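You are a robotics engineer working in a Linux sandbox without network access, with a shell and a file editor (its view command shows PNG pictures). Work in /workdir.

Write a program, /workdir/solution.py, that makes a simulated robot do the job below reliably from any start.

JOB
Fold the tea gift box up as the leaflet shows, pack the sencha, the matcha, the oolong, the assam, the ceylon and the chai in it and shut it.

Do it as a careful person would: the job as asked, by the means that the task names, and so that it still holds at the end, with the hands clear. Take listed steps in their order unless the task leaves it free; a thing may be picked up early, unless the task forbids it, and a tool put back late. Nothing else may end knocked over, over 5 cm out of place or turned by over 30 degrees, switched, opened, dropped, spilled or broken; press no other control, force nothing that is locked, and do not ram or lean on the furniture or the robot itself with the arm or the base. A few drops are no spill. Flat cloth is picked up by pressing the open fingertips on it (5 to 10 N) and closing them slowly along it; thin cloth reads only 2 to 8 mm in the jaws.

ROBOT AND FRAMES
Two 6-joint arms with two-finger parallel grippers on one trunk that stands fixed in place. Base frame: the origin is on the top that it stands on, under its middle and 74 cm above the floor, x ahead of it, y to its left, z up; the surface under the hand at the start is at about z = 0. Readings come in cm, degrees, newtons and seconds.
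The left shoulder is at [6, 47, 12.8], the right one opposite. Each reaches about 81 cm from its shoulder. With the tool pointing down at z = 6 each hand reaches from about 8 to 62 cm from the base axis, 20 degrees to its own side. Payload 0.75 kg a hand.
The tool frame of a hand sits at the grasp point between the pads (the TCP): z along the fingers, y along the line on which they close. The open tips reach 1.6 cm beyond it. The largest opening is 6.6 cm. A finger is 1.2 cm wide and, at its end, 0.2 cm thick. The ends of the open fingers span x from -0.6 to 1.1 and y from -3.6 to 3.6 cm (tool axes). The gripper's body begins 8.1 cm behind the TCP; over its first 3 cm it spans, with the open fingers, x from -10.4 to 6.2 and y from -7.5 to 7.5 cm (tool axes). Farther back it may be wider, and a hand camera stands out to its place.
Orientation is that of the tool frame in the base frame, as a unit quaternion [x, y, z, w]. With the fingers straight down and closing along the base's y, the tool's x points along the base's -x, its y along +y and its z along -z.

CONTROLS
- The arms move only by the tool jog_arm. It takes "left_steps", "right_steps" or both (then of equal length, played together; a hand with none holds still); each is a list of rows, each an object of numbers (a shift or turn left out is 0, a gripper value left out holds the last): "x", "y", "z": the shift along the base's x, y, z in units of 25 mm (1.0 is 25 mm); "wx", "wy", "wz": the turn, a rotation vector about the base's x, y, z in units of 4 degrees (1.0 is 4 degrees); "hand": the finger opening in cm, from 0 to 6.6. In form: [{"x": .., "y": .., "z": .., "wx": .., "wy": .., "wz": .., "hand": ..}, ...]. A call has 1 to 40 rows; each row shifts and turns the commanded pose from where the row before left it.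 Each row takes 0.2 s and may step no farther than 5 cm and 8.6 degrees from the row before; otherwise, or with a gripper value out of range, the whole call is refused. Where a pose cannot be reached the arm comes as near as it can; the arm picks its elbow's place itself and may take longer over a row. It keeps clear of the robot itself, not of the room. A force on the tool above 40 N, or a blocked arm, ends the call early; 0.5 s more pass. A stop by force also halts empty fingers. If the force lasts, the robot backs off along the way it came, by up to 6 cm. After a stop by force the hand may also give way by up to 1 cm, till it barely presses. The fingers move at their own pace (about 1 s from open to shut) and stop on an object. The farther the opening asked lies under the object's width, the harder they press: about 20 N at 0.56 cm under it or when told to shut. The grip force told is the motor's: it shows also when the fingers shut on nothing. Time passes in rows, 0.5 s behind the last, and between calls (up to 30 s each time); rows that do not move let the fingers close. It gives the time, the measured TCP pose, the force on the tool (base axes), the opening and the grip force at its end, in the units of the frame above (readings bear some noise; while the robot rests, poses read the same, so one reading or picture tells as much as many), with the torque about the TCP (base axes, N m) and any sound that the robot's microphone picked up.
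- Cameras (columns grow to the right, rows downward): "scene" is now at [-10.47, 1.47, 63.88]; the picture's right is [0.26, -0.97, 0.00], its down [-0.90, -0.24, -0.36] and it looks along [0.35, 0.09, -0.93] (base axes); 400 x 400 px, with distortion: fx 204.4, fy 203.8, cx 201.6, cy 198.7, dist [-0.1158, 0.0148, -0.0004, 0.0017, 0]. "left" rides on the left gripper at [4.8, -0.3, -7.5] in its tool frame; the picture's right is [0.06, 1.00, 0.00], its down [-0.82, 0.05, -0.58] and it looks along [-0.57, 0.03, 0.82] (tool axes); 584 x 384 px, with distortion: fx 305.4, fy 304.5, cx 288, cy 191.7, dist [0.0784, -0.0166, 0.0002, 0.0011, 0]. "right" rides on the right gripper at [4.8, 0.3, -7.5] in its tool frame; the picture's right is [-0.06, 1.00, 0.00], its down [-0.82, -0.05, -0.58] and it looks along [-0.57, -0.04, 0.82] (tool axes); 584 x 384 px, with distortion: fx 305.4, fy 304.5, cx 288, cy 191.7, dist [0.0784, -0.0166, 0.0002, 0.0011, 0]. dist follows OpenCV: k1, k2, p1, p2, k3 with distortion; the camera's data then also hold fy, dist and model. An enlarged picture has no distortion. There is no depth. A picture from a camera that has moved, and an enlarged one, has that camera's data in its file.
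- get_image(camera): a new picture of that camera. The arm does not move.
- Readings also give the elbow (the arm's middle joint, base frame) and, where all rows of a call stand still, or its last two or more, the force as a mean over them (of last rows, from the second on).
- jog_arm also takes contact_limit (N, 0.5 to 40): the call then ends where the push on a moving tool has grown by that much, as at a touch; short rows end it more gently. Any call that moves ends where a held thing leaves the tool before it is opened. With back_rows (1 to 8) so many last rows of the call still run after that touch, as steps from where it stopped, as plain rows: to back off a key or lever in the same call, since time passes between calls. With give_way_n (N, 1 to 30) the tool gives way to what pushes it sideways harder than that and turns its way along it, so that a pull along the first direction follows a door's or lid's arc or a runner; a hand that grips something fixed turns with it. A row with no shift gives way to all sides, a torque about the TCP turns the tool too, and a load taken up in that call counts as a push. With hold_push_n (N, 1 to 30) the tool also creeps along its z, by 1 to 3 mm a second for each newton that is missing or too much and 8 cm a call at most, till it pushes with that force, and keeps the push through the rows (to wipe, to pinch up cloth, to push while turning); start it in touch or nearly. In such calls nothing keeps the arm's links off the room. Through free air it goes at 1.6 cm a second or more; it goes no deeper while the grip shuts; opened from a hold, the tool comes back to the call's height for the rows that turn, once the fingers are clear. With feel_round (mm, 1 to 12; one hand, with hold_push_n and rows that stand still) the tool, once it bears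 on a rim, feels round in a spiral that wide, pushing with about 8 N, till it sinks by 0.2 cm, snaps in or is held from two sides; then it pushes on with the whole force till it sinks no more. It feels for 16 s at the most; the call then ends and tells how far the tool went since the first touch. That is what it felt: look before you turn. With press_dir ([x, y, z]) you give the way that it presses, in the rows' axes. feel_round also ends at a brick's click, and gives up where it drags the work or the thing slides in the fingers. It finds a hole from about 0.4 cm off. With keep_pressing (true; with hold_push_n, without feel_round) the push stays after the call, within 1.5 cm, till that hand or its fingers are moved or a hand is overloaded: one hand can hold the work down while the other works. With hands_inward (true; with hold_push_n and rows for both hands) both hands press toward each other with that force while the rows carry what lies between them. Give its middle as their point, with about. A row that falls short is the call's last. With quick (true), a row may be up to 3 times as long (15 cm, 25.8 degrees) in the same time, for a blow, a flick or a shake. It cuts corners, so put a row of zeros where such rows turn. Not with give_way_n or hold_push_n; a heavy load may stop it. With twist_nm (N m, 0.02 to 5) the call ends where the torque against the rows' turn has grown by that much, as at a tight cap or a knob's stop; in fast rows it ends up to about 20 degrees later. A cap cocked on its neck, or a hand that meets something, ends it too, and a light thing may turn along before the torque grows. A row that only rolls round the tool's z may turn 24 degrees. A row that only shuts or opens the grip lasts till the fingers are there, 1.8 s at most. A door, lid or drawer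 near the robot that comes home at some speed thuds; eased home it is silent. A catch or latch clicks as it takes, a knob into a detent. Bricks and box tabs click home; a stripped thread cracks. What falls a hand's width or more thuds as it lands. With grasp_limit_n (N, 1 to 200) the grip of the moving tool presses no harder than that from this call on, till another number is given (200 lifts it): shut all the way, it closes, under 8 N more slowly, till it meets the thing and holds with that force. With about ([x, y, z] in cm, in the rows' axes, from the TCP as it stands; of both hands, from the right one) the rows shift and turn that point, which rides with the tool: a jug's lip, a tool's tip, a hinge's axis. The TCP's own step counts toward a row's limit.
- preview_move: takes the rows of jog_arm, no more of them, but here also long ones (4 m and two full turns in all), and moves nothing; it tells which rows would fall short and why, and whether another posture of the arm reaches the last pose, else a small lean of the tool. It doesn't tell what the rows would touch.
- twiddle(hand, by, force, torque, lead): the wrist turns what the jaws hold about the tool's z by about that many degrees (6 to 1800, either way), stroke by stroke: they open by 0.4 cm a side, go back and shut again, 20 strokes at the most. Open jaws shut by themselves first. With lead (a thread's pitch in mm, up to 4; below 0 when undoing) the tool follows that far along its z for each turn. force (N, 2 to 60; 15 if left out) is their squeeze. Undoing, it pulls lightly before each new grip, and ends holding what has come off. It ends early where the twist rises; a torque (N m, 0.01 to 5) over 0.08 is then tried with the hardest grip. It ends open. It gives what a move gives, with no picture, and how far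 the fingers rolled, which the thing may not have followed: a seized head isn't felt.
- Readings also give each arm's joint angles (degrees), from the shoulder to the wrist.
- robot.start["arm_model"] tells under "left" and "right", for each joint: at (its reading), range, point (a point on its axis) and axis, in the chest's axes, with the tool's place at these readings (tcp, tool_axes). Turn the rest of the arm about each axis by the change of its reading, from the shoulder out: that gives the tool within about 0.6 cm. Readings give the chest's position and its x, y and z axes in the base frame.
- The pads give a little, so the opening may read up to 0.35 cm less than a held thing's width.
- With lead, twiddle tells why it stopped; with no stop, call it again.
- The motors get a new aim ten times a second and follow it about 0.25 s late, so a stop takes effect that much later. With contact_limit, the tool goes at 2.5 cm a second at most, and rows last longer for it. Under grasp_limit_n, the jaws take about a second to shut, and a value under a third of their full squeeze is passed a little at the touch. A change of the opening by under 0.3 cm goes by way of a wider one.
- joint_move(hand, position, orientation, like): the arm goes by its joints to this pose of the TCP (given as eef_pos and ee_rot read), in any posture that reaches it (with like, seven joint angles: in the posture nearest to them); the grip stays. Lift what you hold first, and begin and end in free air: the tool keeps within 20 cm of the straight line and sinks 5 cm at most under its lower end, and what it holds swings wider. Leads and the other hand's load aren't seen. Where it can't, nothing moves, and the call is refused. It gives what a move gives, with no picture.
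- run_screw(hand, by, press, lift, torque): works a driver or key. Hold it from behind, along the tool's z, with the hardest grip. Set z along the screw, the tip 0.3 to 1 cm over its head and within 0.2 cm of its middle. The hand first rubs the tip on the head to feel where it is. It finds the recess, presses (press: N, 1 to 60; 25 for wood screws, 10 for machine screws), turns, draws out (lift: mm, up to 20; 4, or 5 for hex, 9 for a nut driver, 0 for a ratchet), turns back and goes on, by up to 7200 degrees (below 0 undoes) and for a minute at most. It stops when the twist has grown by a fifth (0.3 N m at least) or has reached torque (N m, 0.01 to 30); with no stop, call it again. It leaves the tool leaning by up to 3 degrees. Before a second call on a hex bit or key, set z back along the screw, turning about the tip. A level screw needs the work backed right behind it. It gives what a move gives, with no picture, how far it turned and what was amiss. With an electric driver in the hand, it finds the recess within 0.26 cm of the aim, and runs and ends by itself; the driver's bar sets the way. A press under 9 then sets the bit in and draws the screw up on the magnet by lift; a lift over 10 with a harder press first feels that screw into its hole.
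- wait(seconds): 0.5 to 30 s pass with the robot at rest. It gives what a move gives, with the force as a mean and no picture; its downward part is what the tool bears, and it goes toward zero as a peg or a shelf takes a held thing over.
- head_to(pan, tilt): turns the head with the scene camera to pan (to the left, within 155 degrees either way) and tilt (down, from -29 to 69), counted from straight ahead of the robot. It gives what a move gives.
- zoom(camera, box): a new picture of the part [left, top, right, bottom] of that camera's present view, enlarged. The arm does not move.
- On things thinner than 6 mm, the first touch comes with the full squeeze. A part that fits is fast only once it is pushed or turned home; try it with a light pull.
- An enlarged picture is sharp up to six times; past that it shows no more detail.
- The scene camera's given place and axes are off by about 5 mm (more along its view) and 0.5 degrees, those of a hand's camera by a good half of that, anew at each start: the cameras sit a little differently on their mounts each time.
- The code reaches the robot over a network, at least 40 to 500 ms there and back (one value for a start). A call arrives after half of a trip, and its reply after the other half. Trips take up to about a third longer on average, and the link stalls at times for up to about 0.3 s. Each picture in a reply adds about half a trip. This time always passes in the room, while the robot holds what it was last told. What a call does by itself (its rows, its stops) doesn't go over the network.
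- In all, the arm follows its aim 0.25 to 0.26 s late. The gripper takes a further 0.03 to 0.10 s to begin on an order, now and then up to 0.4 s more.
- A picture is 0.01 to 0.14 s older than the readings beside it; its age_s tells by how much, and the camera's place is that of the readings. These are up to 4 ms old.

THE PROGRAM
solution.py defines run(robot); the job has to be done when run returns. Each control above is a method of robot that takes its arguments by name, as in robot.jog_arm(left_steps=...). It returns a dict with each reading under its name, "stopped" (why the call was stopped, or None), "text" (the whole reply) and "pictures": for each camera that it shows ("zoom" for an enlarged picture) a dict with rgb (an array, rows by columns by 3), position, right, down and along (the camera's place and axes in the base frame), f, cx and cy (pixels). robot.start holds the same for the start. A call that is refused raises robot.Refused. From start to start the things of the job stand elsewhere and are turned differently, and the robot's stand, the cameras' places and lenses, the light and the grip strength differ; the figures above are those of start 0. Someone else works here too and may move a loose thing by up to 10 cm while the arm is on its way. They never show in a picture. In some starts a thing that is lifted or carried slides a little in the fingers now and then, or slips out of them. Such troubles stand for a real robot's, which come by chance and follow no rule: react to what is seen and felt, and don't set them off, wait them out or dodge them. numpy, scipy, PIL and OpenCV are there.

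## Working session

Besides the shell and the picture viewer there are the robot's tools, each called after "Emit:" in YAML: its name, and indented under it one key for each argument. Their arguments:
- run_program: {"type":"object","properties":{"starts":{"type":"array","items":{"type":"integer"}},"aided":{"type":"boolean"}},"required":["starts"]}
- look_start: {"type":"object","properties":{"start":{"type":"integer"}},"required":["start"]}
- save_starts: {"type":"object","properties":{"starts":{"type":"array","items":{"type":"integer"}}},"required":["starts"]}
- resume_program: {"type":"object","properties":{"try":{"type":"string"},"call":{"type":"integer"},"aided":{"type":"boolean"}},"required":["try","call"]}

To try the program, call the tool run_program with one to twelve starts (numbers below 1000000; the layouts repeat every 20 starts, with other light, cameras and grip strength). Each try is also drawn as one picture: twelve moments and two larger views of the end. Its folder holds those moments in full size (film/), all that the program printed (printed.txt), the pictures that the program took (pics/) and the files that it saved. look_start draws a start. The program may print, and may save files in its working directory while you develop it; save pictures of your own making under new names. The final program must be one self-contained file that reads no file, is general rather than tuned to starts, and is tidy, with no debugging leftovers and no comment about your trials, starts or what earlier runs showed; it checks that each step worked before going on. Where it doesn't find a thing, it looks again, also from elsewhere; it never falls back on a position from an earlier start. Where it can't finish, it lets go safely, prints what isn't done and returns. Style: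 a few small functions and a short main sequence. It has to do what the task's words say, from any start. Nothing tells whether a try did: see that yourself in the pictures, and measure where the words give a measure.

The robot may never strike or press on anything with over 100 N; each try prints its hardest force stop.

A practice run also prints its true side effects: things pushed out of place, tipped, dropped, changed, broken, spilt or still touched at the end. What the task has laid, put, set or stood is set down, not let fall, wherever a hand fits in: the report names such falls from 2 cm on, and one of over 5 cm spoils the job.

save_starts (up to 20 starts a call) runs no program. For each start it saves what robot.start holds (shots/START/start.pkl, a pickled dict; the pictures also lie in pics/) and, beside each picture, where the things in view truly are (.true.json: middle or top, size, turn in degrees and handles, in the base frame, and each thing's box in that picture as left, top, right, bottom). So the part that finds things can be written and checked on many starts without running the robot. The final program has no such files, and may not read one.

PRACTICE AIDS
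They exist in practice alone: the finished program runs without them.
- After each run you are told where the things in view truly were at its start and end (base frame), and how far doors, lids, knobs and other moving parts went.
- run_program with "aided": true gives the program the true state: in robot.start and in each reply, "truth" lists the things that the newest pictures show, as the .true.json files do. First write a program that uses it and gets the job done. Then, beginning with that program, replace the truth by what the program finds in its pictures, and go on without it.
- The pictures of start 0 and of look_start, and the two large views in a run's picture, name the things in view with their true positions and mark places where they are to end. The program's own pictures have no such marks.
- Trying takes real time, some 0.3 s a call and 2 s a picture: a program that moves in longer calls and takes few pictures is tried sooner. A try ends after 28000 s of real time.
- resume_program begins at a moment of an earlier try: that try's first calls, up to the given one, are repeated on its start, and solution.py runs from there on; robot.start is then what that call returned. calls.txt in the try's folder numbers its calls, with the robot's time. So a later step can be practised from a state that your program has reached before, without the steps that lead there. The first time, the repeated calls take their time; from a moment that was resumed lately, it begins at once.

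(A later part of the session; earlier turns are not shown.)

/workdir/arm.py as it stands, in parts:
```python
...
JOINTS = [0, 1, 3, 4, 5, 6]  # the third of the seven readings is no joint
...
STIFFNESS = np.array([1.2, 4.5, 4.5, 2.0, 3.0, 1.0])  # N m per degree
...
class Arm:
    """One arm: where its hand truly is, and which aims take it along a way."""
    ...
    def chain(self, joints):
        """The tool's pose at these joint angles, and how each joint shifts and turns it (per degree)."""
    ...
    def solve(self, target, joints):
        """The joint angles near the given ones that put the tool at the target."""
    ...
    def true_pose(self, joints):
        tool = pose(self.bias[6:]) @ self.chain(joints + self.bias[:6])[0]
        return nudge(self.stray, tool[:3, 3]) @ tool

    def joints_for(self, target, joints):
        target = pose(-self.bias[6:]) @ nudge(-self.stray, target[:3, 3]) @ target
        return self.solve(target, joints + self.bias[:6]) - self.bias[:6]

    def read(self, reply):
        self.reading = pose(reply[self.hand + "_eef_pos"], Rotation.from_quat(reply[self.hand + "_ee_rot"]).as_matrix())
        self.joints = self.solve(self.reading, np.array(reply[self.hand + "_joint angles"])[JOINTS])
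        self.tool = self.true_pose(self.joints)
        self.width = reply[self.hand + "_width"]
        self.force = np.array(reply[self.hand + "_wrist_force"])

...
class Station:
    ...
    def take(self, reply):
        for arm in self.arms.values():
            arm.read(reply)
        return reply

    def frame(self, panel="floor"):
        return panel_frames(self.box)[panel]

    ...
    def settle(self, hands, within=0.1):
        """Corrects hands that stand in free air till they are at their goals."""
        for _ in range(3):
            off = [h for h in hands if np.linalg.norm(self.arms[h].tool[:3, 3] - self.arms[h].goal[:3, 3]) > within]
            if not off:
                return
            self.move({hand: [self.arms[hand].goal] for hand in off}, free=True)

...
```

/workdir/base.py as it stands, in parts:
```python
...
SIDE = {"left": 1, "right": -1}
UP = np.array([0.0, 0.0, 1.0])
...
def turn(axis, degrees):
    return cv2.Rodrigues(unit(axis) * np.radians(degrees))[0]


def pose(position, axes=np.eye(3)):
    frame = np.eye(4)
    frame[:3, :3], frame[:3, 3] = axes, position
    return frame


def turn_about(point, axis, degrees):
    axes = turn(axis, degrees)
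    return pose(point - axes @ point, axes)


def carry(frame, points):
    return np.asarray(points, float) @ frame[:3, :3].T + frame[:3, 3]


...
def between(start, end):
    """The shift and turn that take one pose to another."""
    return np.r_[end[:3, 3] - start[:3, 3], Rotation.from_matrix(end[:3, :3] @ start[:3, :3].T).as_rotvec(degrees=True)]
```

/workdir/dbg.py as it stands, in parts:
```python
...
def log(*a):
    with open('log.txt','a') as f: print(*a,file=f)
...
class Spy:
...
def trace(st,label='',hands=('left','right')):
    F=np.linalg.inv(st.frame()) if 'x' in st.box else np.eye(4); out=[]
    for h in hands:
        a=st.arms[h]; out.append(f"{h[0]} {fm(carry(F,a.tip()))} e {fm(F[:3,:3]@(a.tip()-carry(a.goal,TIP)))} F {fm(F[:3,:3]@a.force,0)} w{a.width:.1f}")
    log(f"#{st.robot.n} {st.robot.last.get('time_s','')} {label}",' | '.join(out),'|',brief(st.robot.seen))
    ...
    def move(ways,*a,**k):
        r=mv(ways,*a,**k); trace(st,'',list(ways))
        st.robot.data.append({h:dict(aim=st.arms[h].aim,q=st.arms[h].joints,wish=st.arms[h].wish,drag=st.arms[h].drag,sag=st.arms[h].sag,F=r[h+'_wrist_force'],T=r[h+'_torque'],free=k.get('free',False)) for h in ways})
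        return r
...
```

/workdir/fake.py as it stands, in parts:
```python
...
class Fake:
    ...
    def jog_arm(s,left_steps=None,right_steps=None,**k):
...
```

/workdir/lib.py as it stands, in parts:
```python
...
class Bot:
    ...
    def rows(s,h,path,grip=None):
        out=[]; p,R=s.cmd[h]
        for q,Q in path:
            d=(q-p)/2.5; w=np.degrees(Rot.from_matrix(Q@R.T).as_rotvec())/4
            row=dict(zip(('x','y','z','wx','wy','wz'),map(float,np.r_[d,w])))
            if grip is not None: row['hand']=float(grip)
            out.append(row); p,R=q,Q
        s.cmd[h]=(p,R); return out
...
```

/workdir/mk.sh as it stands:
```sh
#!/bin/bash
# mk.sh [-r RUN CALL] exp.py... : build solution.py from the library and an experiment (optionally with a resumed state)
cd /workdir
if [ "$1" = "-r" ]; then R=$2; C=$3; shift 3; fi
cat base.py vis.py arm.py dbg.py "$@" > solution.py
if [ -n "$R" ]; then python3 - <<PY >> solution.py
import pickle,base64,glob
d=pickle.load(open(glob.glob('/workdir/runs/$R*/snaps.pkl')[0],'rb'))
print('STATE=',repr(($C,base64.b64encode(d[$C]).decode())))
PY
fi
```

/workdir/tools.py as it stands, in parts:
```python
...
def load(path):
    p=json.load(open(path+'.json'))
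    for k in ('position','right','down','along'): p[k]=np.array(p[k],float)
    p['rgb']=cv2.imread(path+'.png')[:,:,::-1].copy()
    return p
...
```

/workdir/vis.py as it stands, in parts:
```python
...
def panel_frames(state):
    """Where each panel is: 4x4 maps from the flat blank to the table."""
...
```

Emit:
resume_program:
  try: "runs/011_start1"
  call: 11
  aided: true

```text
start 1: the program ran to its end; ended at 39 s after 9 calls; force stops 1, the hardest at 40 N; side effects: none; picture: runs/027_start1/film.png
truly, at the start (base frame, cm): tea gift box middle [16.7, 9.0, 0.2], turned -87.0 degrees; sencha middle [6.4, 29.3, 1.0], turned -135.0 degrees; tea gift box inside top [16.9, 9.0, 0.3], turned -87.0 degrees; matcha middle [4.8, -11.7, 1.0], turned -106.0 degrees; oolong middle [15.0, 28.7, 1.0], turned -110.0 degrees; assam middle [11.3, -13.6, 1.0], turned -99.0 degrees; ceylon middle [24.8, 28.7, 1.0], turned -88.0 degrees; chai middle [21.3, -14.9, 1.0], turned -101.0 degrees; orange t-shirt middle [41.0, 52.3, 2.2], its own corners (two of the hem, then the upper outer ends) [[38.7, 57.3, 0.3], [41.6, 51.9, 0.2], [34.8, 49.1, 0.1], [52.5, 56.7, 0.2]], the middle of its top edge [44.5, 47.8, 0.2], 22% lying open; tea gift box left lid wing middle [33.8, 19.3, 0.2], turned to 0.0 degrees (shut 90.0, open 0.0); tea gift box left back ear middle [25.0, 19.9, 0.2], turned to 0.0 degrees (shut 90.0, open 0.0); tea gift box left side middle [16.1, 19.4, 0.2], turned to -0.0 degrees (shut 90.0, open 0.0); tea gift box lid middle [34.0, 9.9, 0.2], turned to 0.0 degrees (shut 90.0, open 0.0); box leaflet middle [52.8, 10.9, 13.4], turned -87.0 degrees; tea gift box lid flap middle [41.9, 10.4, 0.2], turned to -0.1 degrees (shut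 90.0, open 0.0); tea gift box back wall middle [25.6, 9.5, 0.2], turned to 0.0 degrees (shut 90.0, open 0.0)
truly, at the end (base frame, cm): tea gift box middle [16.7, 9.0, 0.2], turned -87.0 degrees; sencha middle [6.4, 29.3, 1.0], turned -135.0 degrees; tea gift box inside top [16.9, 9.0, 0.3], turned -87.0 degrees; matcha middle [4.8, -11.7, 1.0], turned -106.0 degrees; oolong middle [15.0, 28.7, 1.0], turned -110.0 degrees; assam middle [11.3, -13.6, 1.0], turned -99.0 degrees; ceylon middle [24.8, 28.7, 1.0], turned -88.0 degrees; chai middle [21.3, -14.9, 1.0], turned -101.0 degrees; tea gift box left side middle [16.2, 19.4, 0.2], turned to 0.0 degrees (shut 90.0, open 0.0); tea gift box right side middle [17.3, -1.4, 0.2], turned to 0.1 degrees (shut 90.0, open 0.0); tea gift box front wall middle [7.8, 8.6, 0.2], turned to 0.2 degrees (shut 90.0, open 0.0); tea gift box left back ear middle [25.0, 19.9, 0.2], turned to 0.0 degrees (shut 90.0, open 0.0); tea gift box back wall middle [25.6, 9.5, 0.2], turned to 0.0 degrees (shut 90.0, open 0.0); tea gift box left front ear middle [7.0, 18.9, 0.2], turned to -0.0 degrees (shut 90.0, open 0.0); tea gift box right front ear middle [8.1, -1.8, 0.2], turned to 0.0 degrees (shut 90.0, open 0.0); tea gift box wall top middle [5.2, 8.4, 0.2], turned to 0.0 degrees (shut 90.0, open 0.0)
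truly, parts that move: tea gift box left lid wing turns from 90 (shut) to 0 (open) degrees: 0 at the start, 0 to 0 on the way, 0 at the end; tea gift box left back ear turns from 90 (shut) to 0 (open) degrees: 0 at the start, 0 to 0 on the way, 0 at the end; tea gift box left side turns from 90 (shut) to 0 (open) degrees: -0 at the start, -0 to -0 on the way, 0 at the end; tea gift box lid turns from 90 (shut) to 0 (open) degrees: 0 at the start, 0 to 0 on the way, 0 at the end; tea gift box lid flap turns from 90 (shut) to 0 (open) degrees: -0.1 at the start, -0.1 to -0.1 on the way, -0.1 at the end; tea gift box back wall turns from 90 (shut) to 0 (open) degrees: 0 at the start, 0 to 0.1 on the way, 0 at the end; tea gift box right side turns from 90 (shut) to 0 (open) degrees: 0.1 at the start, 0.1 to 0.1 on the way, 0.1 at the end; tea gift box front wall turns from 90 (shut) to 0 (open) degrees: 0.2 at the start, 0.2 to 0.2 on the way, 0.2 at the end
```

```bash
cd /workdir && cat $(ls -d runs/* | tail -1)/log.txt
```

```text
  STOP stopped in row 12 (left hand): the force on the tool passed its limit at 40 N (the readings are from after the stop); the commanded pose is now the me
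#12 26.1  l -0.97,10.43,1.77 e 0.00,0.00,0.00 F -0,-2,-0 w6.6 | x=16.7 y=9.0 yaw=3
    pressed [ 0.01 13.01 -0.11] [-0.95 13.19 -0.1 ] LS 0.0
#13 28.3  l -1.04,9.22,3.52 e -0.01,-1.23,1.06 F -1,-1,-5 w6.6 | x=16.7 y=9.0 yaw=3
    up [ 0.09 11.68  1.56] [-0.86 11.9   1.53] LS 0.0
#14 29.6  l -0.91,9.19,3.60 e 0.13,-1.21,1.21 F 1,-4,-1 w6.6 | x=16.7 y=9.0 yaw=3
    roll 10 12 [ 0.24 11.69  1.71] [-0.71 11.81  1.55] LS 0.0
#15 31.1  l -1.00,9.14,3.68 e 0.02,-1.21,1.35 F 3,-2,0 w6.6 | x=16.7 y=9.0 yaw=3
    roll 20 12 [ 0.12 11.68  1.83] [-0.83 11.74  1.59] LS 0.0
#16 32.5  l -1.07,9.20,3.65 e -0.07,-1.12,1.37 F 1,-4,-0 w6.6 | x=16.7 y=9.0 yaw=3
    roll 28 12 [ 0.05 11.75  1.81] [-0.9  11.8   1.57] LS 0.0
#17 34.2  l -0.84,8.75,3.83 e -0.42,-1.41,1.56 F 0,4,0 w6.6 | x=16.7 y=9.0 yaw=3
    roll 28 0 [-0.25 11.45  1.95] [-1.19 11.31  1.72] LS 0.0
#18 35.7  l -0.36,8.63,3.70 e -0.54,-1.51,1.42 F 0,5,-0 w6.6 | x=16.7 y=9.0 yaw=3
    roll 28 -12 [-0.36 11.38  1.81] [-1.26 11.05  1.59] LS 0.0
#19 37.5  l 0.22,8.72,3.30 e 0.04,-0.72,1.13 F -1,5,-0 w6.6 | x=16.7 y=9.0 yaw=3
    in [ 0.16 11.51  1.47] [-0.72 11.16  1.23] LS 0.0
#20 39.1  l -0.10,8.86,3.57 e 0.38,-0.19,0.13 F 1,-3,-2 w6.6 | x=16.7 y=9.0 yaw=3
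    up [ 0.08 11.64  1.72] [-0.87 11.45  1.61] LS 0.0
```

```bash
cd /workdir && cat > an9.py <<'EOF'
import pickle,sys,glob
exec(open('base.py').read()+open('vis.py').read()+open('arm.py').read())
np.set_printoptions(precision=2,suppress=True,linewidth=200)
d=pickle.load(open('runs/011_start1/snaps.pkl','rb'))
_,arms,true=pickle.loads(d[11])
A={}
for h,a in arms.items(): A[h]=Arm.__new__(Arm); A[h].__dict__.update(a)
F0=panel_frames(_['box'])['floor']
def K(h,T):
    a=A[h]; q=a.joints_for(T,a.joints); J=a.chain(q)[1][:3]
    C=J@np.diag(1/STIFFNESS)@np.degrees(J.T)/100
    B=F0[:3,:3]; print(h,q,'miss',between(a.true_pose(q),T)); print(np.linalg.inv(B.T@C@B)); w,v=np.linalg.eigh(B.T@C@B); print(1/w,v.T.round(2).tolist())
for h,s in SIDE.items():
  for tilt in (20,35):
    M=turn([1,0,0],-s*tilt)@np.diag([-1.,1,-1]); K(h,F0@pose(np.array([0,s*12.5,0])-M@[.39,s*3.3,1.56],M))
EOF
python3 an9.py; cat runs/027_start1/calls.txt | cut -c1-300 | sed -n 12,13p
```

```text
left [ 64.92  -6.31 142.44  17.72  25.75  52.74] miss [ 0. -0. -0.  0. -0.  0.]
[[ 8.65 -6.1  -8.23]
 [-6.1  31.81 29.17]
 [-8.23 29.17 42.88]]
[68.78  7.94  6.62] [[0.17, -0.63, -0.76], [-0.46, -0.73, 0.5], [0.87, -0.26, 0.41]]
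left [ 58.56 -11.1  153.03  70.48  17.16  -3.87] miss [ 0.  0. -0. -0. -0. -0.]
[[  9.16 -10.27 -11.38]
 [-10.27  50.19  42.19]
 [-11.38  42.19  51.87]]
[95.93  8.99  6.3 ] [[-0.17, 0.69, 0.7], [-0.23, -0.72, 0.65], [-0.96, 0.05, -0.29]]
right [ 72.94  20.75 104.87  12.56  35.07  63.4 ] miss [ 0. -0. -0.  0.  0.  0.]
[[  4.86   6.54  -4.24]
 [  6.54  25.34 -14.2 ]
 [ -4.24 -14.2   15.91]]
[37.45  5.72  2.95] [[0.23, 0.79, -0.57], [0.13, 0.55, 0.82], [-0.96, 0.27, -0.02]]
right [ 70.    15.59 117.91  44.94  17.72  30.17] miss [-0.  0.  0. -0. -0. -0.]
[[  5.45   8.45  -5.42]
 [  8.45  32.61 -17.94]
 [ -5.42 -17.94  17.9 ]]
[47.07  5.88  3.01] [[0.23, 0.81, -0.54], [0.07, 0.54, 0.84], [-0.97, 0.23, -0.07]]
12 26.1 s jog_arm
13 28.3 s jog_arm
```

```bash
cd /workdir && cat > e9.py <<'EOF'
def main(st):
    robot=st.robot; L,R=st.arms['left'],st.arms['right']; L.sag=np.array([0.1,-.4,-.45,0,-.15,0])
    F0=st.frame(); B=F0[:3,:3]; Y=np.array([0,1.,0]); A=np.array([-.1,3.3,1.56]); TILT=25
    def P(p,tilt=TILT,yaw=12,roll=0):
        M=turn(UP,-yaw)@turn([1,0,0],-tilt)@turn([0,1,0],-roll)@np.diag([-1.,1,-1]); return F0@pose(np.array(p)-M@A,M)
    def tip(): return carry(np.linalg.inv(F0)@L.tool,A)
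    def rep(s): log('   ',s,tip(),carry(np.linalg.inv(F0)@L.tool,A+[.98,0,0]),'LS',robot.seen.get('left side'))
    st.move({'left':[P([0,13.2,1.5]),P([0,12.65,.7])]},step=.6,free=True); st.settle(['left'],.07); rep('above')
    st.move({'left':[P([0,12.65,-.15])]},step=.3); p0=tip(); rep('down')
    st.move({'left':[(P([0,12.35,p0[2]]),B@[0,-8,-3])]},step=.15); p0=tip(); rep('pressed')
    def way(th,F=14,roll=0,yaw=12,dr=0):
        T=turn_about([0,8.15,.15],[1,0,0],th); return P(carry(T,p0-dr*Y),TILT,yaw,roll),B@T[:3,:3]@[0,-F,min(th/3,3)]
    st.move({'left':[way(0),way(4),way(8)]},step=.2); rep('up')
    if robot.seen['left side']<3: return
    for roll,yaw in ((10,12),(20,12),(28,12),(28,0),(28,-12)):
        st.move({'left':[way(8,14,roll,yaw)]},step=.4); rep(f'roll {roll} {yaw}')
    st.move({'left':[way(8,4,28,-12,.7)]},step=.2); rep('in')
    st.move({'left':[way(25,0,0,0,1.)]},step=.5); rep('up')
EOF
./mk.sh -r 011 11 e9.py
```

```text
(no output)
```

Emit:
resume_program:
  try: "runs/011_start1"
  call: 11
  aided: true

```text
start 1: the program ran to its end; ended at 34 s after 7 calls; force stops 1, the hardest at 40 N; side effects: none; picture: runs/028_start1/film.png
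truly, at the start (base frame, cm): tea gift box middle [16.7, 9.0, 0.2], turned -87.0 degrees; sencha middle [6.4, 29.3, 1.0], turned -135.0 degrees; tea gift box inside top [16.9, 9.0, 0.3], turned -87.0 degrees; matcha middle [4.8, -11.7, 1.0], turned -106.0 degrees; oolong middle [15.0, 28.7, 1.0], turned -110.0 degrees; assam middle [11.3, -13.6, 1.0], turned -99.0 degrees; ceylon middle [24.8, 28.7, 1.0], turned -88.0 degrees; chai middle [21.3, -14.9, 1.0], turned -101.0 degrees; orange t-shirt middle [41.0, 52.3, 2.2], its own corners (two of the hem, then the upper outer ends) [[38.7, 57.3, 0.3], [41.6, 51.9, 0.2], [34.8, 49.1, 0.1], [52.5, 56.7, 0.2]], the middle of its top edge [44.5, 47.8, 0.2], 22% lying open; tea gift box left lid wing middle [33.8, 19.3, 0.2], turned to 0.0 degrees (shut 90.0, open 0.0); tea gift box left back ear middle [25.0, 19.9, 0.2], turned to 0.0 degrees (shut 90.0, open 0.0); tea gift box left side middle [16.1, 19.4, 0.2], turned to -0.0 degrees (shut 90.0, open 0.0); tea gift box lid middle [34.0, 9.9, 0.2], turned to 0.0 degrees (shut 90.0, open 0.0); box leaflet middle [52.8, 10.9, 13.4], turned -87.0 degrees; tea gift box lid flap middle [41.9, 10.4, 0.2], turned to -0.1 degrees (shut 90.0, open 0.0); tea gift box back wall middle [25.6, 9.5, 0.2], turned to 0.0 degrees (shut 90.0, open 0.0)
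truly, at the end (base frame, cm): tea gift box middle [16.7, 9.0, 0.2], turned -87.0 degrees; sencha middle [6.4, 29.3, 1.0], turned -135.0 degrees; tea gift box inside top [16.9, 9.1, 0.3], turned -87.0 degrees; matcha middle [4.8, -11.7, 1.0], turned -106.0 degrees; oolong middle [15.0, 28.7, 1.0], turned -110.0 degrees; assam middle [11.3, -13.6, 1.0], turned -99.0 degrees; ceylon middle [24.8, 28.7, 1.0], turned -88.0 degrees; chai middle [21.3, -14.9, 1.0], turned -101.0 degrees; tea gift box left side middle [16.2, 19.4, 0.2], turned to 0.0 degrees (shut 90.0, open 0.0); tea gift box right side middle [17.3, -1.4, 0.2], turned to 0.1 degrees (shut 90.0, open 0.0); tea gift box front wall middle [7.8, 8.6, 0.2], turned to 0.2 degrees (shut 90.0, open 0.0); tea gift box left front ear middle [7.0, 18.9, 0.2], turned to -0.0 degrees (shut 90.0, open 0.0); tea gift box back wall middle [25.6, 9.5, 0.2], turned to 0.0 degrees (shut 90.0, open 0.0); tea gift box left back ear middle [25.0, 19.9, 0.2], turned to 0.0 degrees (shut 90.0, open 0.0); tea gift box right front ear middle [8.1, -1.8, 0.2], turned to 0.0 degrees (shut 90.0, open 0.0); tea gift box wall top middle [5.2, 8.4, 0.2], turned to 0.0 degrees (shut 90.0, open 0.0)
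truly, parts that move: tea gift box left lid wing turns from 90 (shut) to 0 (open) degrees: 0 at the start, 0 to 0 on the way, 0 at the end; tea gift box left back ear turns from 90 (shut) to 0 (open) degrees: 0 at the start, 0 to 0 on the way, 0 at the end; tea gift box left side turns from 90 (shut) to 0 (open) degrees: -0 at the start, -0 to -0 on the way, 0 at the end; tea gift box lid turns from 90 (shut) to 0 (open) degrees: 0 at the start, 0 to 0 on the way, 0 at the end; tea gift box lid flap turns from 90 (shut) to 0 (open) degrees: -0.1 at the start, -0.1 to -0.1 on the way, -0.1 at the end; tea gift box back wall turns from 90 (shut) to 0 (open) degrees: 0 at the start, 0 to 0.1 on the way, 0 at the end; tea gift box right side turns from 90 (shut) to 0 (open) degrees: 0.1 at the start, 0.1 to 0.1 on the way, 0.1 at the end; tea gift box front wall turns from 90 (shut) to 0 (open) degrees: 0.2 at the start, 0.2 to 0.2 on the way, 0.2 at the end
```

```bash
cd /workdir && cat $(ls -d runs/* | tail -1)/log.txt
```

```text
#12 24.6  l -1.09,9.67,2.18 e 0.01,-0.15,0.09 F -1,4,1 w6.6 | x=16.7 y=9.0 yaw=3
#13 25.8  l -1.07,9.39,2.29 e 0.03,-0.44,0.19 F -1,1,2 w6.6 | x=16.7 y=9.0 yaw=3
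#14 27.0  l -0.86,9.55,2.18 e 0.24,-0.28,0.09 F 0,-0,1 w6.6 | x=16.7 y=9.0 yaw=3
#15 28.1  l -1.01,9.52,2.27 e 0.09,-0.31,0.17 F -1,-0,1 w6.6 | x=16.7 y=9.0 yaw=3
    above [ 0.11 12.32  0.85] [-0.85 12.53  0.84] LS 0.0
#16 29.7  l -1.28,10.30,1.29 e -0.18,0.47,0.05 F 0,9,24 w6.6 | x=16.7 y=9.0 yaw=3
    down [-0.23 13.14 -0.1 ] [-1.2  13.33 -0.09] LS 0.0
  STOP stopped in row 3 (left hand): the force on the tool passed its limit at 40 N (the readings are from after the stop); the commanded pose is now the mea
#17 31.5  l -1.23,10.13,1.30 e 0.00,0.00,0.00 F -0,1,2 w6.6 | x=16.7 y=9.0 yaw=3
    pressed [-0.21 12.99 -0.09] [-1.18 13.17 -0.07] LS 0.0
#18 33.6  l -1.32,9.28,2.93 e -0.00,-0.88,0.94 F -0,0,-6 w6.6 | x=16.7 y=9.0 yaw=3
    up [-0.19 12.05  1.46] [-1.14 12.26  1.45] LS 0.0
```

```bash
cd /workdir && cat > an10.py <<'EOF'
import pickle,sys,glob
exec(open('base.py').read()+open('vis.py').read()+open('arm.py').read())
np.set_printoptions(precision=2,suppress=True,linewidth=220,floatmode='fixed',sign=' ')
_,arms,true=pickle.loads(pickle.load(open('runs/011_start1/snaps.pkl','rb'))[11])
A={}
for h,a in arms.items(): A[h]=Arm.__new__(Arm); A[h].__dict__.update(a)
for r in sys.argv[1:]:
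    print(r); last={}
    for d in pickle.load(open(glob.glob(f'runs/{r}*/data.pkl')[0],'rb')):
        for h,m in d.items():
            if h!='left': continue
            a=A[h]; qa=a.solve(m['aim'],m['q'])
            print('aim-q',qa-m['q'],'moved',np.clip(m['q']-last.get(h,m['q']),-9,9),'drag',m['drag'].round().astype(int),'q5 %.0f'%m['q'][4],'F',np.round(m['F']).astype(int)); last[h]=m['q']
EOF
python3 an10.py 028 027 022
```

```text
028
aim-q [-0.04  0.08 -0.61  1.30 -0.69 -1.41] moved [ 0.00  0.00  0.00  0.00  0.00  0.00] drag [ 1  1 -1  1 -1 -1] q5 28 F [-2  4  1]
aim-q [ 0.00 -0.06 -0.42 -0.39 -0.34  0.52] moved [-0.22  0.10  0.01  2.02 -0.39 -2.26] drag [ 1  1 -1  1 -1 -1] q5 27 F [-1  1  2]
aim-q [-0.03 -0.18 -0.23  0.84 -0.02 -1.12] moved [-0.00  0.03 -0.01 -1.61 -0.17  2.04] drag [ 1  1 -1  1 -1 -1] q5 27 F [ 0  0  1]
aim-q [ 0.06 -0.18 -0.04 -0.00 -0.19  0.38] moved [-0.17 -0.08  0.02  1.16  0.41 -1.88] drag [ 1  1 -1  1 -1 -1] q5 28 F [ 0  0  1]
aim-q [ 0.17  0.78  0.07  0.67 -0.51 -1.53] moved [-0.09  0.61  1.80  1.61 -1.50 -0.69] drag [ 1  1  1  1 -1 -1] q5 26 F [  0   9  24]
aim-q [ 0.00  0.00  0.00  0.00  0.00  0.00] moved [ 0.01  0.34 -0.43 -0.18  0.22  0.70] drag [ 0  0  0  0  0  0] q5 26 F [ 0  1  2]
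aim-q [ 0.21 -0.63 -0.43 -0.07  0.18 -0.14] moved [ 0.97 -2.47 -1.13 -1.67  1.00  1.06] drag [ 1 -1 -1 -1  1  1] q5 27 F [ 0  0 -6]
027
aim-q [ 0.00  0.00  0.00  0.00  0.00  0.00] moved [ 0.00  0.00  0.00  0.00  0.00  0.00] drag [ 0  0  0  0  0  0] q5 26 F [ 0 -2  0]
aim-q [-0.04 -0.72 -0.53 -0.35  0.23  0.63] moved [ 1.02 -2.02 -1.94 -2.57  1.30  1.73] drag [ 1 -1 -1 -1  1  1] q5 27 F [-1 -1 -5]
aim-q [ 0.47 -0.57  0.53  1.09 -0.58  0.12] moved [ 8.98 -3.95  4.36  6.83 -9.00  0.24] drag [ 1 -1  1  1 -1 -1] q5 12 F [ 2 -4 -1]
aim-q [  5.91   0.94   1.66 -26.23  -8.94  30.90] moved [ 6.74 -1.05  1.78  9.00 -9.00 -9.00] drag [ 1  1  1 -1 -1  1] q5 2 F [ 3 -2  0]
aim-q [ 15.74   3.77   2.52 -17.05 -22.80  30.73] moved [ 0.67 -0.09  0.17  2.28 -0.82 -1.79] drag [ 1  1  1  1 -1  1] q5 1 F [ 2 -4  0]
aim-q [ 14.02   6.34  -1.16  -4.61 -20.15  17.47] moved [ 8.26  1.18 -1.18  6.43 -9.00  8.96] drag [ 1  1 -1  1 -1 -1] q5 -11 F [ 0  4  0]
aim-q [ 11.30   7.59  -3.47   0.47 -17.35  11.25] moved [ 6.40  2.90 -2.41  7.44 -9.00  7.34] drag [ 1  1 -1  1 -1  1] q5 -22 F [ 0  5  0]
aim-q [ 10.75   7.76  -3.40  -0.06 -16.90  11.75] moved [-0.81  1.26 -0.56  0.75 -0.55 -0.51] drag [-1  1 -1  1 -1  1] q5 -23 F [-1  5  0]
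aim-q [ -4.46  -0.51  -2.23  23.71  -2.78 -46.34] moved [-9.00 -3.68  0.39  9.00  9.00 -9.00] drag [-1  1 -1  1 -1 -1] q5 -7 F [ 1 -3 -2]
022
aim-q [ 0.57  0.34 -1.41  0.43 -0.83 -0.58] moved [ 0.00  0.00  0.00  0.00  0.00  0.00] drag [ 1  1 -1 -1 -1  1] q5 26 F [-5 18 13]
aim-q [ 0.18 -0.73 -0.99 -0.17  0.07  0.16] moved [ 1.22 -6.76 -4.82 -3.38  9.00  4.14] drag [ 1 -1 -1 -1  1  1] q5 35 F [ 0  0 -4]
aim-q [ 0.36  0.06 -1.11 -0.32  0.07  0.62] moved [ 2.12 -1.35 -9.00 -4.15  9.00  6.85] drag [ 1  1 -1 -1  1  1] q5 50 F [ 0  6 -2]
aim-q [-0.05 -0.88  0.14 -0.03 -0.57  0.19] moved [-4.64 -6.98  9.00  2.34 -3.28 -5.49] drag [-1 -1  1  1 -1 -1] q5 47 F [ 2 -5  1]
aim-q [ 0.00  0.00  0.00  0.00  0.00  0.00] moved [-5.47  9.00  9.00  9.00 -9.00 -9.00] drag [ 0  0  0  0  0  0] q5 17 F [-2  5  5]
aim-q [ 0.12 -0.13 -0.62 -0.39  0.44  0.66] moved [ 3.75 -2.04 -6.47 -9.00  2.09  9.00] drag [ 1  0 -1 -1  1  1] q5 19 F [-2  3 -2]
aim-q [-0.46  0.60  0.22  0.86  0.10 -0.72] moved [-1.61  2.10  4.47  9.00 -3.16 -9.00] drag [-1  1  1  1 -1 -1] q5 16 F [ 1 -1  2]
aim-q [ 0.01  0.21 -0.35  0.86 -0.22 -0.69] moved [ 3.47 -0.06 -7.88 -9.00  3.27  9.00] drag [ 1  1 -1 -1  0  1] q5 19 F [-2  5 -1]
aim-q [-0.30  0.31  0.37  0.10 -0.15  0.21] moved [-3.19 -1.41  6.38  9.00 -1.74 -9.00] drag [-1  1  1  1 -1 -1] q5 18 F [ 1 -1  2]
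aim-q [ 0.07 -0.03 -0.42  0.59 -0.08  0.30] moved [ 4.68  4.94 -8.86 -9.00 -0.03  9.00] drag [ 1  1 -1  1 -1 -1] q5 18 F [-1  5  2]
aim-q [ 0.11 -0.81  0.75  0.48 -0.37 -0.05] moved [-3.72 -5.41  5.60  3.87  1.82 -6.10] drag [-1 -1  1  1  0 -1] q5 19 F [ 4 -4 -2]
aim-q [ 0.22  0.10 -0.86 -1.40  0.27  1.75] moved [ 4.35  7.86 -6.25  0.78 -3.61  2.36] drag [ 1  1 -1  1 -1 -1] q5 16 F [-2  4  2]
aim-q [-0.29 -0.61  0.26 -0.29  0.29  0.77] moved [-2.81 -7.07  4.65 -3.03  3.77  0.87] drag [-1 -1  1  1  1 -1] q5 20 F [ 2 -6 -2]
```

```bash
cd /workdir && cat > e10.py <<'EOF'
def main(st):
    robot=st.robot; L,R=st.arms['left'],st.arms['right']
    F0=st.frame(); B=F0[:3,:3]; A=np.array([-.1,3.3,1.56])
    def P(p,tilt=20,yaw=0,roll=0):
        M=turn(UP,-yaw)@turn([1,0,0],-tilt)@turn([0,1,0],-roll)@np.diag([-1.,1,-1]); return F0@pose(np.array(p)-M@A,M)
    st.move({'left':[P([0,13.2,1.5]),P([0,13,3])]},step=.6)
    def go(rows):
        r=st.take(robot.jog_arm(left_steps=rows)); log(str(rows[0]),len(rows),np.array(r['left_eef_pos']),np.array(r['left_ee_rot'])*1000,np.array(r['left_joint angles'])[JOINTS],L.joints)
    for k in range(4): go([{'x':0}])
    for k in range(4): go([{'x':0.001}])
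    for k in range(6): go([{'y':-.08}])
    for k in range(6): go([{'y':.08}])
    for k in range(4): go([{'z':-.08}])
    for k in range(2): go([{'x':0}]*4)
EOF
./mk.sh -r 011 11 e10.py
```

```text
(no output)
```

Emit:
resume_program:
  try: "runs/011_start1"
  call: 11
  aided: false

```text
start 1: the program ran to its end; ended at 57 s after 27 calls; force stops 0; side effects: tea box is still touched; picture: runs/029_start1/film.png
truly, at the start (base frame, cm): tea gift box middle [16.7, 9.0, 0.2], turned -87.0 degrees; sencha middle [6.4, 29.3, 1.0], turned -135.0 degrees; tea gift box inside top [16.9, 9.0, 0.3], turned -87.0 degrees; matcha middle [4.8, -11.7, 1.0], turned -106.0 degrees; oolong middle [15.0, 28.7, 1.0], turned -110.0 degrees; assam middle [11.3, -13.6, 1.0], turned -99.0 degrees; ceylon middle [24.8, 28.7, 1.0], turned -88.0 degrees; chai middle [21.3, -14.9, 1.0], turned -101.0 degrees; orange t-shirt middle [41.0, 52.3, 2.2], its own corners (two of the hem, then the upper outer ends) [[38.7, 57.3, 0.3], [41.6, 51.9, 0.2], [34.8, 49.1, 0.1], [52.5, 56.7, 0.2]], the middle of its top edge [44.5, 47.8, 0.2], 22% lying open; tea gift box left lid wing middle [33.8, 19.3, 0.2], turned to 0.0 degrees (shut 90.0, open 0.0); tea gift box left back ear middle [25.0, 19.9, 0.2], turned to 0.0 degrees (shut 90.0, open 0.0); tea gift box left side middle [16.1, 19.4, 0.2], turned to -0.0 degrees (shut 90.0, open 0.0); tea gift box lid middle [34.0, 9.9, 0.2], turned to 0.0 degrees (shut 90.0, open 0.0); box leaflet middle [52.8, 10.9, 13.4], turned -87.0 degrees; tea gift box lid flap middle [41.9, 10.4, 0.2], turned to -0.1 degrees (shut 90.0, open 0.0); tea gift box back wall middle [25.6, 9.5, 0.2], turned to 0.0 degrees (shut 90.0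, open 0.0)
truly, at the end (base frame, cm): tea gift box middle [16.7, 9.1, 0.2], turned -87.0 degrees; sencha middle [6.4, 29.3, 1.0], turned -135.0 degrees; tea gift box inside top [16.9, 9.1, 0.3], turned -87.0 degrees; matcha middle [4.8, -11.7, 1.0], turned -106.0 degrees; oolong middle [15.0, 28.7, 1.0], turned -110.0 degrees; assam middle [11.3, -13.6, 1.0], turned -99.0 degrees; ceylon middle [24.8, 28.7, 1.0], turned -88.0 degrees; chai middle [21.3, -14.9, 1.0], turned -101.0 degrees; tea gift box left side middle [16.2, 19.5, 0.2], turned to 0.0 degrees (shut 90.0, open 0.0); tea gift box right side middle [17.3, -1.3, 0.2], turned to 0.1 degrees (shut 90.0, open 0.0); tea gift box front wall middle [7.8, 8.6, 0.2], turned to 0.2 degrees (shut 90.0, open 0.0); tea gift box back wall middle [25.6, 9.5, 0.2], turned to 0.1 degrees (shut 90.0, open 0.0); tea gift box left front ear middle [7.0, 19.0, 0.2], turned to -0.0 degrees (shut 90.0, open 0.0); tea gift box left back ear middle [25.0, 19.9, 0.2], turned to 0.0 degrees (shut 90.0, open 0.0); tea gift box right front ear middle [8.1, -1.8, 0.2], turned to 0.0 degrees (shut 90.0, open 0.0); tea gift box wall top middle [5.2, 8.5, 0.2], turned to 0.0 degrees (shut 90.0, open 0.0)
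truly, parts that move: tea gift box left lid wing turns from 90 (shut) to 0 (open) degrees: 0 at the start, 0 to 0 on the way, 0 at the end; tea gift box left back ear turns from 90 (shut) to 0 (open) degrees: 0 at the start, 0 to 0 on the way, 0 at the end; tea gift box left side turns from 90 (shut) to 0 (open) degrees: -0 at the start, -0 to -0 on the way, 0 at the end; tea gift box lid turns from 90 (shut) to 0 (open) degrees: 0 at the start, 0 to 0 on the way, 0 at the end; tea gift box lid flap turns from 90 (shut) to 0 (open) degrees: -0.1 at the start, -0.1 to -0.1 on the way, -0.1 at the end; tea gift box back wall turns from 90 (shut) to 0 (open) degrees: 0 at the start, 0 to 0.1 on the way, 0.1 at the end; tea gift box right side turns from 90 (shut) to 0 (open) degrees: 0.1 at the start, 0.1 to 0.1 on the way, 0.1 at the end; tea gift box front wall turns from 90 (shut) to 0 (open) degrees: 0.2 at the start, 0.2 to 0.2 on the way, 0.2 at the end
```

```bash
cd /workdir && cat $(ls -d runs/* | tail -1)/log.txt
```

```text
#12 24.6  l -0.51,10.07,4.23 e -0.02,0.17,0.11 F 0,-0,-4 w6.6 | 
{'x': 0} 1 [15.76 19.42  6.09] [ -19.  984. -176.    7.] [ 65.6 -12.9 141.1  13.1  33.4  57.9] [ 65.67 -12.92 141.09  13.07  33.49  58.08]
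{'x': 0} 1 [15.81 19.41  6.11] [ -18.  984. -176.    8.] [ 65.6 -12.9 141.1  13.1  33.4  57.9] [ 65.64 -12.92 141.04  12.93  33.49  58.04]
{'x': 0} 1 [15.81 19.39  6.14] [ -18.  984. -177.    8.] [ 65.6 -12.9 141.   13.1  33.4  57.9] [ 65.63 -12.97 141.05  13.04  33.44  57.95]
{'x': 0} 1 [15.81 19.36  6.19] [ -18.  984. -177.    8.] [ 65.6 -13.  141.   13.1  33.5  57.9] [ 65.66 -13.   140.95  12.98  33.55  58.04]
{'x': 0.001} 1 [15.82 19.33  6.22] [ -18.  984. -178.    8.] [ 65.6 -13.  141.   13.1  33.5  57.9] [ 65.63 -13.02 140.94  13.09  33.5   57.93]
{'x': 0.001} 1 [15.82 19.32  6.24] [ -18.  984. -178.    8.] [ 65.6 -13.  140.9  13.1  33.5  57.9] [ 65.64 -13.04 140.9   13.07  33.55  57.96]
{'x': 0.001} 1 [15.83 19.3   6.25] [ -18.  984. -178.    9.] [ 65.6 -13.  140.9  13.1  33.5  57.9] [ 65.73 -13.04 140.88  12.85  33.49  58.21]
{'x': 0.001} 1 [15.83 19.28  6.27] [ -18.  984. -179.    9.] [ 65.6 -13.  140.9  13.1  33.5  57.9] [ 65.71 -13.08 140.9   12.96  33.42  58.1 ]
{'y': -0.08} 1 [15.84 19.26  6.3 ] [ -18.  984. -179.    9.] [ 65.6 -13.  140.8  13.1  33.5  57.9] [ 65.71 -13.08 140.83  12.94  33.49  58.13]
{'y': -0.08} 1 [15.78 19.01  6.4 ] [ -18.  983. -180.    8.] [ 65.9 -12.9 140.5  13.   33.5  58.3] [ 65.97 -12.86 140.42  13.02  33.58  58.35]
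{'y': -0.08} 1 [15.72 18.83  6.37] [ -18.  984. -180.    9.] [ 66.3 -12.5 140.2  12.8  33.4  58.7] [ 66.39 -12.57 140.2   12.63  33.39  59.03]
{'y': -0.08} 1 [15.76 18.68  6.32] [ -18.  984. -180.    9.] [ 66.3 -12.2 140.   12.8  33.3  58.8] [ 66.44 -12.2  139.97  12.64  33.25  59.06]
{'y': -0.08} 1 [15.89 18.42  6.39] [ -18.  983. -180.    9.] [ 66.4 -11.8 139.4  12.7  33.3  59. ] [ 66.4  -11.76 139.38  12.63  33.39  59.06]
{'y': -0.08} 1 [15.73 18.22  6.39] [ -18.  984. -179.    9.] [ 66.9 -11.4 139.1  12.4  33.3  59.7] [ 66.99 -11.48 139.06  12.16  33.44  59.99]
{'y': 0.08} 1 [15.75 18.19  6.41] [ -18.  983. -180.    9.] [ 66.9 -11.4 139.1  12.3  33.2  59.7] [ 66.94 -11.5  139.06  12.31  33.35  59.83]
{'y': 0.08} 1 [15.75 18.18  6.42] [ -16.  983. -180.    9.] [ 66.9 -11.4 139.1  12.3  33.2  59.6] [ 66.92 -11.49 139.03  12.38  33.39  59.53]
{'y': 0.08} 1 [15.86 18.21  6.41] [ -16.  983. -180.   10.] [ 66.6 -11.5 139.1  12.5  33.2  59.2] [ 66.73 -11.47 139.04  12.32  33.34  59.37]
{'y': 0.08} 1 [15.8  18.42  6.41] [ -16.  983. -181.   10.] [ 66.5 -11.9 139.5  12.5  33.2  59. ] [ 66.63 -11.92 139.52  12.5   33.23  59.13]
{'y': 0.08} 1 [15.91 18.64  6.5 ] [ -16.  983. -182.   11.] [ 66.1 -12.4 139.8  12.7  33.4  58.5] [ 66.21 -12.42 139.83  12.6   33.34  58.66]
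{'y': 0.08} 1 [15.88 18.83  6.56] [ -16.  983. -182.   11.] [ 66.  -12.8 140.1  12.7  33.5  58.3] [ 66.09 -12.87 140.11  12.62  33.51  58.55]
{'z': -0.08} 1 [15.86 18.87  6.52] [ -16.  983. -182.   10.] [ 66.  -12.8 140.2  12.9  33.4  58.1] [ 66.01 -12.86 140.21  12.87  33.49  58.27]
{'z': -0.08} 1 [15.9  18.75  6.5 ] [ -15.  982. -185.   12.] [ 66.  -12.8 140.3  13.1  32.9  58. ] [ 66.09 -12.78 140.29  12.92  32.91  58.13]
{'z': -0.08} 1 [15.87 18.79  6.3 ] [ -16.  982. -186.   12.] [ 66.  -12.6 140.6  13.4  32.3  57.7] [ 66.09 -12.63 140.66  13.18  32.29  57.97]
{'z': -0.08} 1 [15.88 18.81  6.12] [ -16.  982. -186.   12.] [ 66.  -12.4 140.9  13.6  31.8  57.4] [ 66.05 -12.39 140.86  13.37  31.87  57.72]
{'x': 0} 4 [15.88 18.84  6.09] [ -16.  982. -186.   12.] [ 65.9 -12.4 141.   13.6  31.8  57.4] [ 66.02 -12.39 140.94  13.42  31.8   57.64]
{'x': 0} 4 [15.87 18.87  6.04] [ -16.  982. -186.   12.] [ 65.9 -12.4 141.   13.6  31.8  57.4] [ 66.01 -12.38 141.05  13.47  31.68  57.58]
```

```bash
cd /workdir && cat > an11.py <<'EOF'
import pickle,sys,glob
exec(open('base.py').read()+open('vis.py').read()+open('arm.py').read())
np.set_printoptions(precision=2,suppress=True,linewidth=220,floatmode='fixed',sign=' ')
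_,arms,true=pickle.loads(pickle.load(open('runs/011_start1/snaps.pkl','rb'))[11])
A={}
for h,a in arms.items(): A[h]=Arm.__new__(Arm); A[h].__dict__.update(a)
a=A['left']; D=[]
for r in range(11,29):
    fs=glob.glob(f'runs/{r:03d}*/data.pkl')
    for d in (pickle.load(open(fs[0],'rb')) if fs else []):
        m=d.get('left')
        if not m or m['q'][4]<14 or 'T' not in m: continue
        T,J=a.chain(m['q']); e=between(T,m['aim'])
        if np.abs(e).max()<1e-1 and np.abs(e[:3]).max()<1e-3: continue
        tau=-(np.degrees(J[:3]).T@m['F']/100+J[3:].T@m['T'])
        D.append((r,m['q'],J,e,tau))
print(len(D))
def res(p): return np.array([e-J@(p[:6]*tau+p[6:]) for r,q,J,e,tau in D])
W=np.array([1,1,1,.3,.3,.3])
p=least_squares(lambda p:(res(p)*W).ravel(),np.r_[1/STIFFNESS,np.zeros(6)],loss='soft_l1',f_scale=.1).x
print('k',1/p[:6],'sag',p[6:]); E=res(p); print('rms',E.std(0),'med',np.median(abs(E),0))
for (r,q,J,e,tau),x in list(zip(D,E))[-42:]: print(r,'q5 %.0f'%q[4],x,'tau',tau)
EOF
python3 an11.py
```

```text
127
k [ 1.23  2.66  4.59  1.19  4.99  0.23] sag [ 0.26 -0.45 -0.39 -0.20 -0.25  0.30]
rms [ 0.16  0.15  0.25  0.53  0.32  0.35] med [ 0.10  0.09  0.18  0.27  0.18  0.21]
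21 q5 49 [-0.20  0.26 -0.01  0.63  0.57 -0.12] tau [ 6.18  1.38 -2.10  3.09 -0.80 -0.07]
21 q5 51 [-0.46  0.09 -0.12  0.50  0.69 -0.23] tau [ 5.96  1.11 -3.19  3.19 -1.55 -0.15]
21 q5 53 [ 0.04 -0.28  0.42 -0.76 -0.39  0.02] tau [-0.25 -1.22 -0.49 -0.00  0.28 -0.01]
22 q5 26 [ 0.04 -0.01 -0.04  0.04  0.09 -0.05] tau [ 0.56  1.61 -4.30  0.42 -2.98 -0.10]
22 q5 35 [ 0.08 -0.09  0.13  0.02  0.05  0.03] tau [ 0.04 -1.03 -0.99  0.02 -0.05 -0.02]
22 q5 50 [ 0.21  0.15 -0.39  1.12  0.29  0.59] tau [ 0.48 -0.62 -2.41  0.29 -1.10 -0.05]
22 q5 47 [ 0.11 -0.09  0.25 -0.89 -0.31  0.10] tau [-0.14  0.18  1.89 -0.15  0.95  0.05]
22 q5 19 [-0.37  0.25 -0.54  1.10  1.11 -0.26] tau [-0.25 -0.85 -1.88  0.12 -0.48 -0.04]
22 q5 16 [ 0.07  0.34 -0.51  0.63  0.79  0.49] tau [-0.01  0.80  1.27 -0.12  0.05  0.02]
22 q5 19 [-0.10  0.37 -0.75  1.04  0.75  0.05] tau [ 0.07 -0.48 -2.14  0.20 -0.69 -0.01]
22 q5 18 [ 0.04  0.47 -0.57  0.86  0.67  0.60] tau [ 0.02  0.61  0.91 -0.07  0.06  0.03]
22 q5 18 [-0.14  0.20 -0.37  0.53  0.72  0.15] tau [-0.09  0.17 -1.40  0.19 -0.66  0.07]
22 q5 19 [ 0.16  0.47 -0.26  0.13  0.57  1.32] tau [ 0.61 -0.27  1.42 -0.15  0.71 -0.07]
22 q5 16 [-0.22  0.03 -0.25  0.75  0.53 -0.31] tau [-0.28  0.29 -1.03  0.08 -0.60  0.02]
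22 q5 20 [ 0.08  0.25 -0.09  0.25  0.45  0.44] tau [-0.08 -0.06  1.86 -0.13  0.75  0.06]
23 q5 26 [ 0.04 -0.01 -0.04  0.04  0.09 -0.05] tau [ 0.56  1.61 -4.30  0.42 -2.98 -0.10]
23 q5 26 [ 0.16 -0.23  0.21 -1.19 -0.31  0.10] tau [ 1.52 -2.67 -6.21  0.81 -2.59 -0.05]
23 q5 27 [ 0.08 -0.06  0.03 -0.05  0.10  0.25] tau [ 1.34 -2.98 -5.65  0.73 -1.89 -0.04]
23 q5 27 [-0.07 -0.10  0.11 -0.11  0.18 -0.10] tau [ 0.99 -2.92 -5.40  0.65 -1.82 -0.01]
23 q5 28 [ 0.02 -0.09  0.13 -0.12  0.21 -0.09] tau [ 1.15 -2.84 -5.25  0.72 -1.78 -0.00]
23 q5 30 [ 0.19  0.07 -0.01  0.15  0.17  0.26] tau [ 1.57 -2.72 -5.54  0.90 -1.90  0.00]
23 q5 32 [ 0.06 -0.01  0.08  0.23  0.20  0.08] tau [ 0.27 -1.37 -1.35  0.14 -0.13 -0.02]
24 q5 39 [ 0.08  0.00 -0.03  0.16 -0.08  0.00] tau [ 0.53  1.38 -3.61  0.31 -2.98 -0.07]
24 q5 37 [-0.08  0.08 -0.06 -0.18  0.10 -0.41] tau [ 0.44  1.49 -4.26  0.36 -3.36 -0.07]
24 q5 33 [ 0.05 -0.24  0.25 -0.35 -0.02  0.05] tau [ 0.59  3.26 -4.20  0.31 -4.07 -0.20]
24 q5 40 [ 0.06 -0.10  0.07  0.03 -0.00  0.10] tau [ 0.65  2.19 -3.90  0.56 -3.49 -0.17]
25 q5 26 [-0.02  0.01 -0.15 -0.03  0.01 -0.10] tau [ 0.53  1.13 -4.34  0.42 -2.82 -0.09]
25 q5 27 [-0.01 -0.02  0.13 -0.06  0.15  0.07] tau [ 1.27 -3.23 -6.19  0.79 -2.12 -0.02]
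25 q5 27 [ 0.15 -0.07  0.33 -0.70 -0.17  0.19] tau [-0.12  0.13  1.79 -0.11  0.80  0.03]
25 q5 19 [-0.21  0.24 -0.60  1.08  0.70 -0.40] tau [-0.15 -0.34 -1.51  0.05 -0.70 -0.05]
26 q5 22 [-0.06  0.34 -0.57  0.66  0.28 -0.25] tau [ 1.67 -1.67 -8.85  1.32 -3.56  0.11]
26 q5 25 [-0.08  0.13 -0.25  0.19 -0.22 -0.55] tau [ 1.45 -0.69 -8.13  1.27 -3.97  0.14]
26 q5 29 [-0.24  0.02 -0.36  0.51  0.07 -0.58] tau [ 1.11 -1.68 -7.80  0.97 -3.77  0.07]
26 q5 31 [ 0.06 -0.07  0.08 -0.14 -0.12  0.01] tau [ 0.65 -2.89 -4.77  0.41 -1.58 -0.06]
26 q5 32 [-0.11  0.02  0.03  0.24  0.01 -0.21] tau [ 0.06 -1.51 -1.35  0.05 -0.14 -0.03]
27 q5 27 [-0.16  0.14 -0.14  0.36  0.71  0.07] tau [-0.22 -1.20 -1.12  0.11  0.05 -0.05]
28 q5 28 [-0.04 -0.04 -0.24 -0.10  0.07 -0.63] tau [-0.19 -0.15 -1.48  0.23 -0.81  0.07]
28 q5 27 [-0.01  0.03 -0.14  0.27 -0.02 -0.16] tau [-0.35  0.31 -0.03 -0.02 -0.32  0.05]
28 q5 27 [-0.00  0.05 -0.08 -0.11  0.47  0.06] tau [ 0.13  0.28  0.33 -0.09  0.15 -0.06]
28 q5 28 [-0.06  0.13 -0.12  0.16  0.24  0.12] tau [-0.16  0.56  0.60 -0.05  0.18  0.05]
28 q5 26 [ 0.37 -0.10  0.39 -1.00 -0.73 -0.29] tau [ 0.73  5.06  2.19  0.18 -0.74 -0.03]
28 q5 27 [-0.25  0.31 -0.38  0.83  0.55 -0.39] tau [-0.05 -1.51 -1.56  0.13 -0.16 -0.04]
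```

```bash
cd /workdir
cat > e9.py <<'EOF'
def main(st):
    robot=st.robot; L,R=st.arms['left'],st.arms['right']; L.sag=np.array([0.1,-.4,-.45,0,-.15,0])
    F0=st.frame(); B=F0[:3,:3]; Y=np.array([0,1.,0]); A=np.array([.88,3.3,1.56]); TILT=22
    def P(p,tilt=TILT,yaw=12,roll=0):
        M=turn(UP,yaw)@turn([1,0,0],-tilt)@turn([0,1,0],roll)@np.diag([-1.,1,-1]); return F0@pose(np.array(p)-M@A,M)
    def tip(): return carry(np.linalg.inv(F0)@L.tool,A)
    def rep(s): log('   ',s,tip(),carry(np.linalg.inv(F0)@L.tool,A-[.98,0,0]),'LS',robot.seen.get('left side'),'q5 %.0f'%L.joints[4])
    st.move({'left':[P([0,13.4,1.5]),P([0,13.1,.5])]},step=.6,free=True); rep('above')
    st.move({'left':[P([0,13.1,.5])]*3+[P([0,11.5,.5])]+[P([0,11.5,.5])]*2},step=.15,hold_push_n=2,press_dir=[0,0,-1],keep_pressing=True); rep('slid'); log(robot.last['text'][:900])
    st.take(robot.wait(seconds=1)); trace(st); rep('wait')
    st.take(robot.jog_arm(left_steps=[{'x':0}])); trace(st); rep('zero')
EOF
./mk.sh -r 011 11 e9.py
```

```text
(no output)
```

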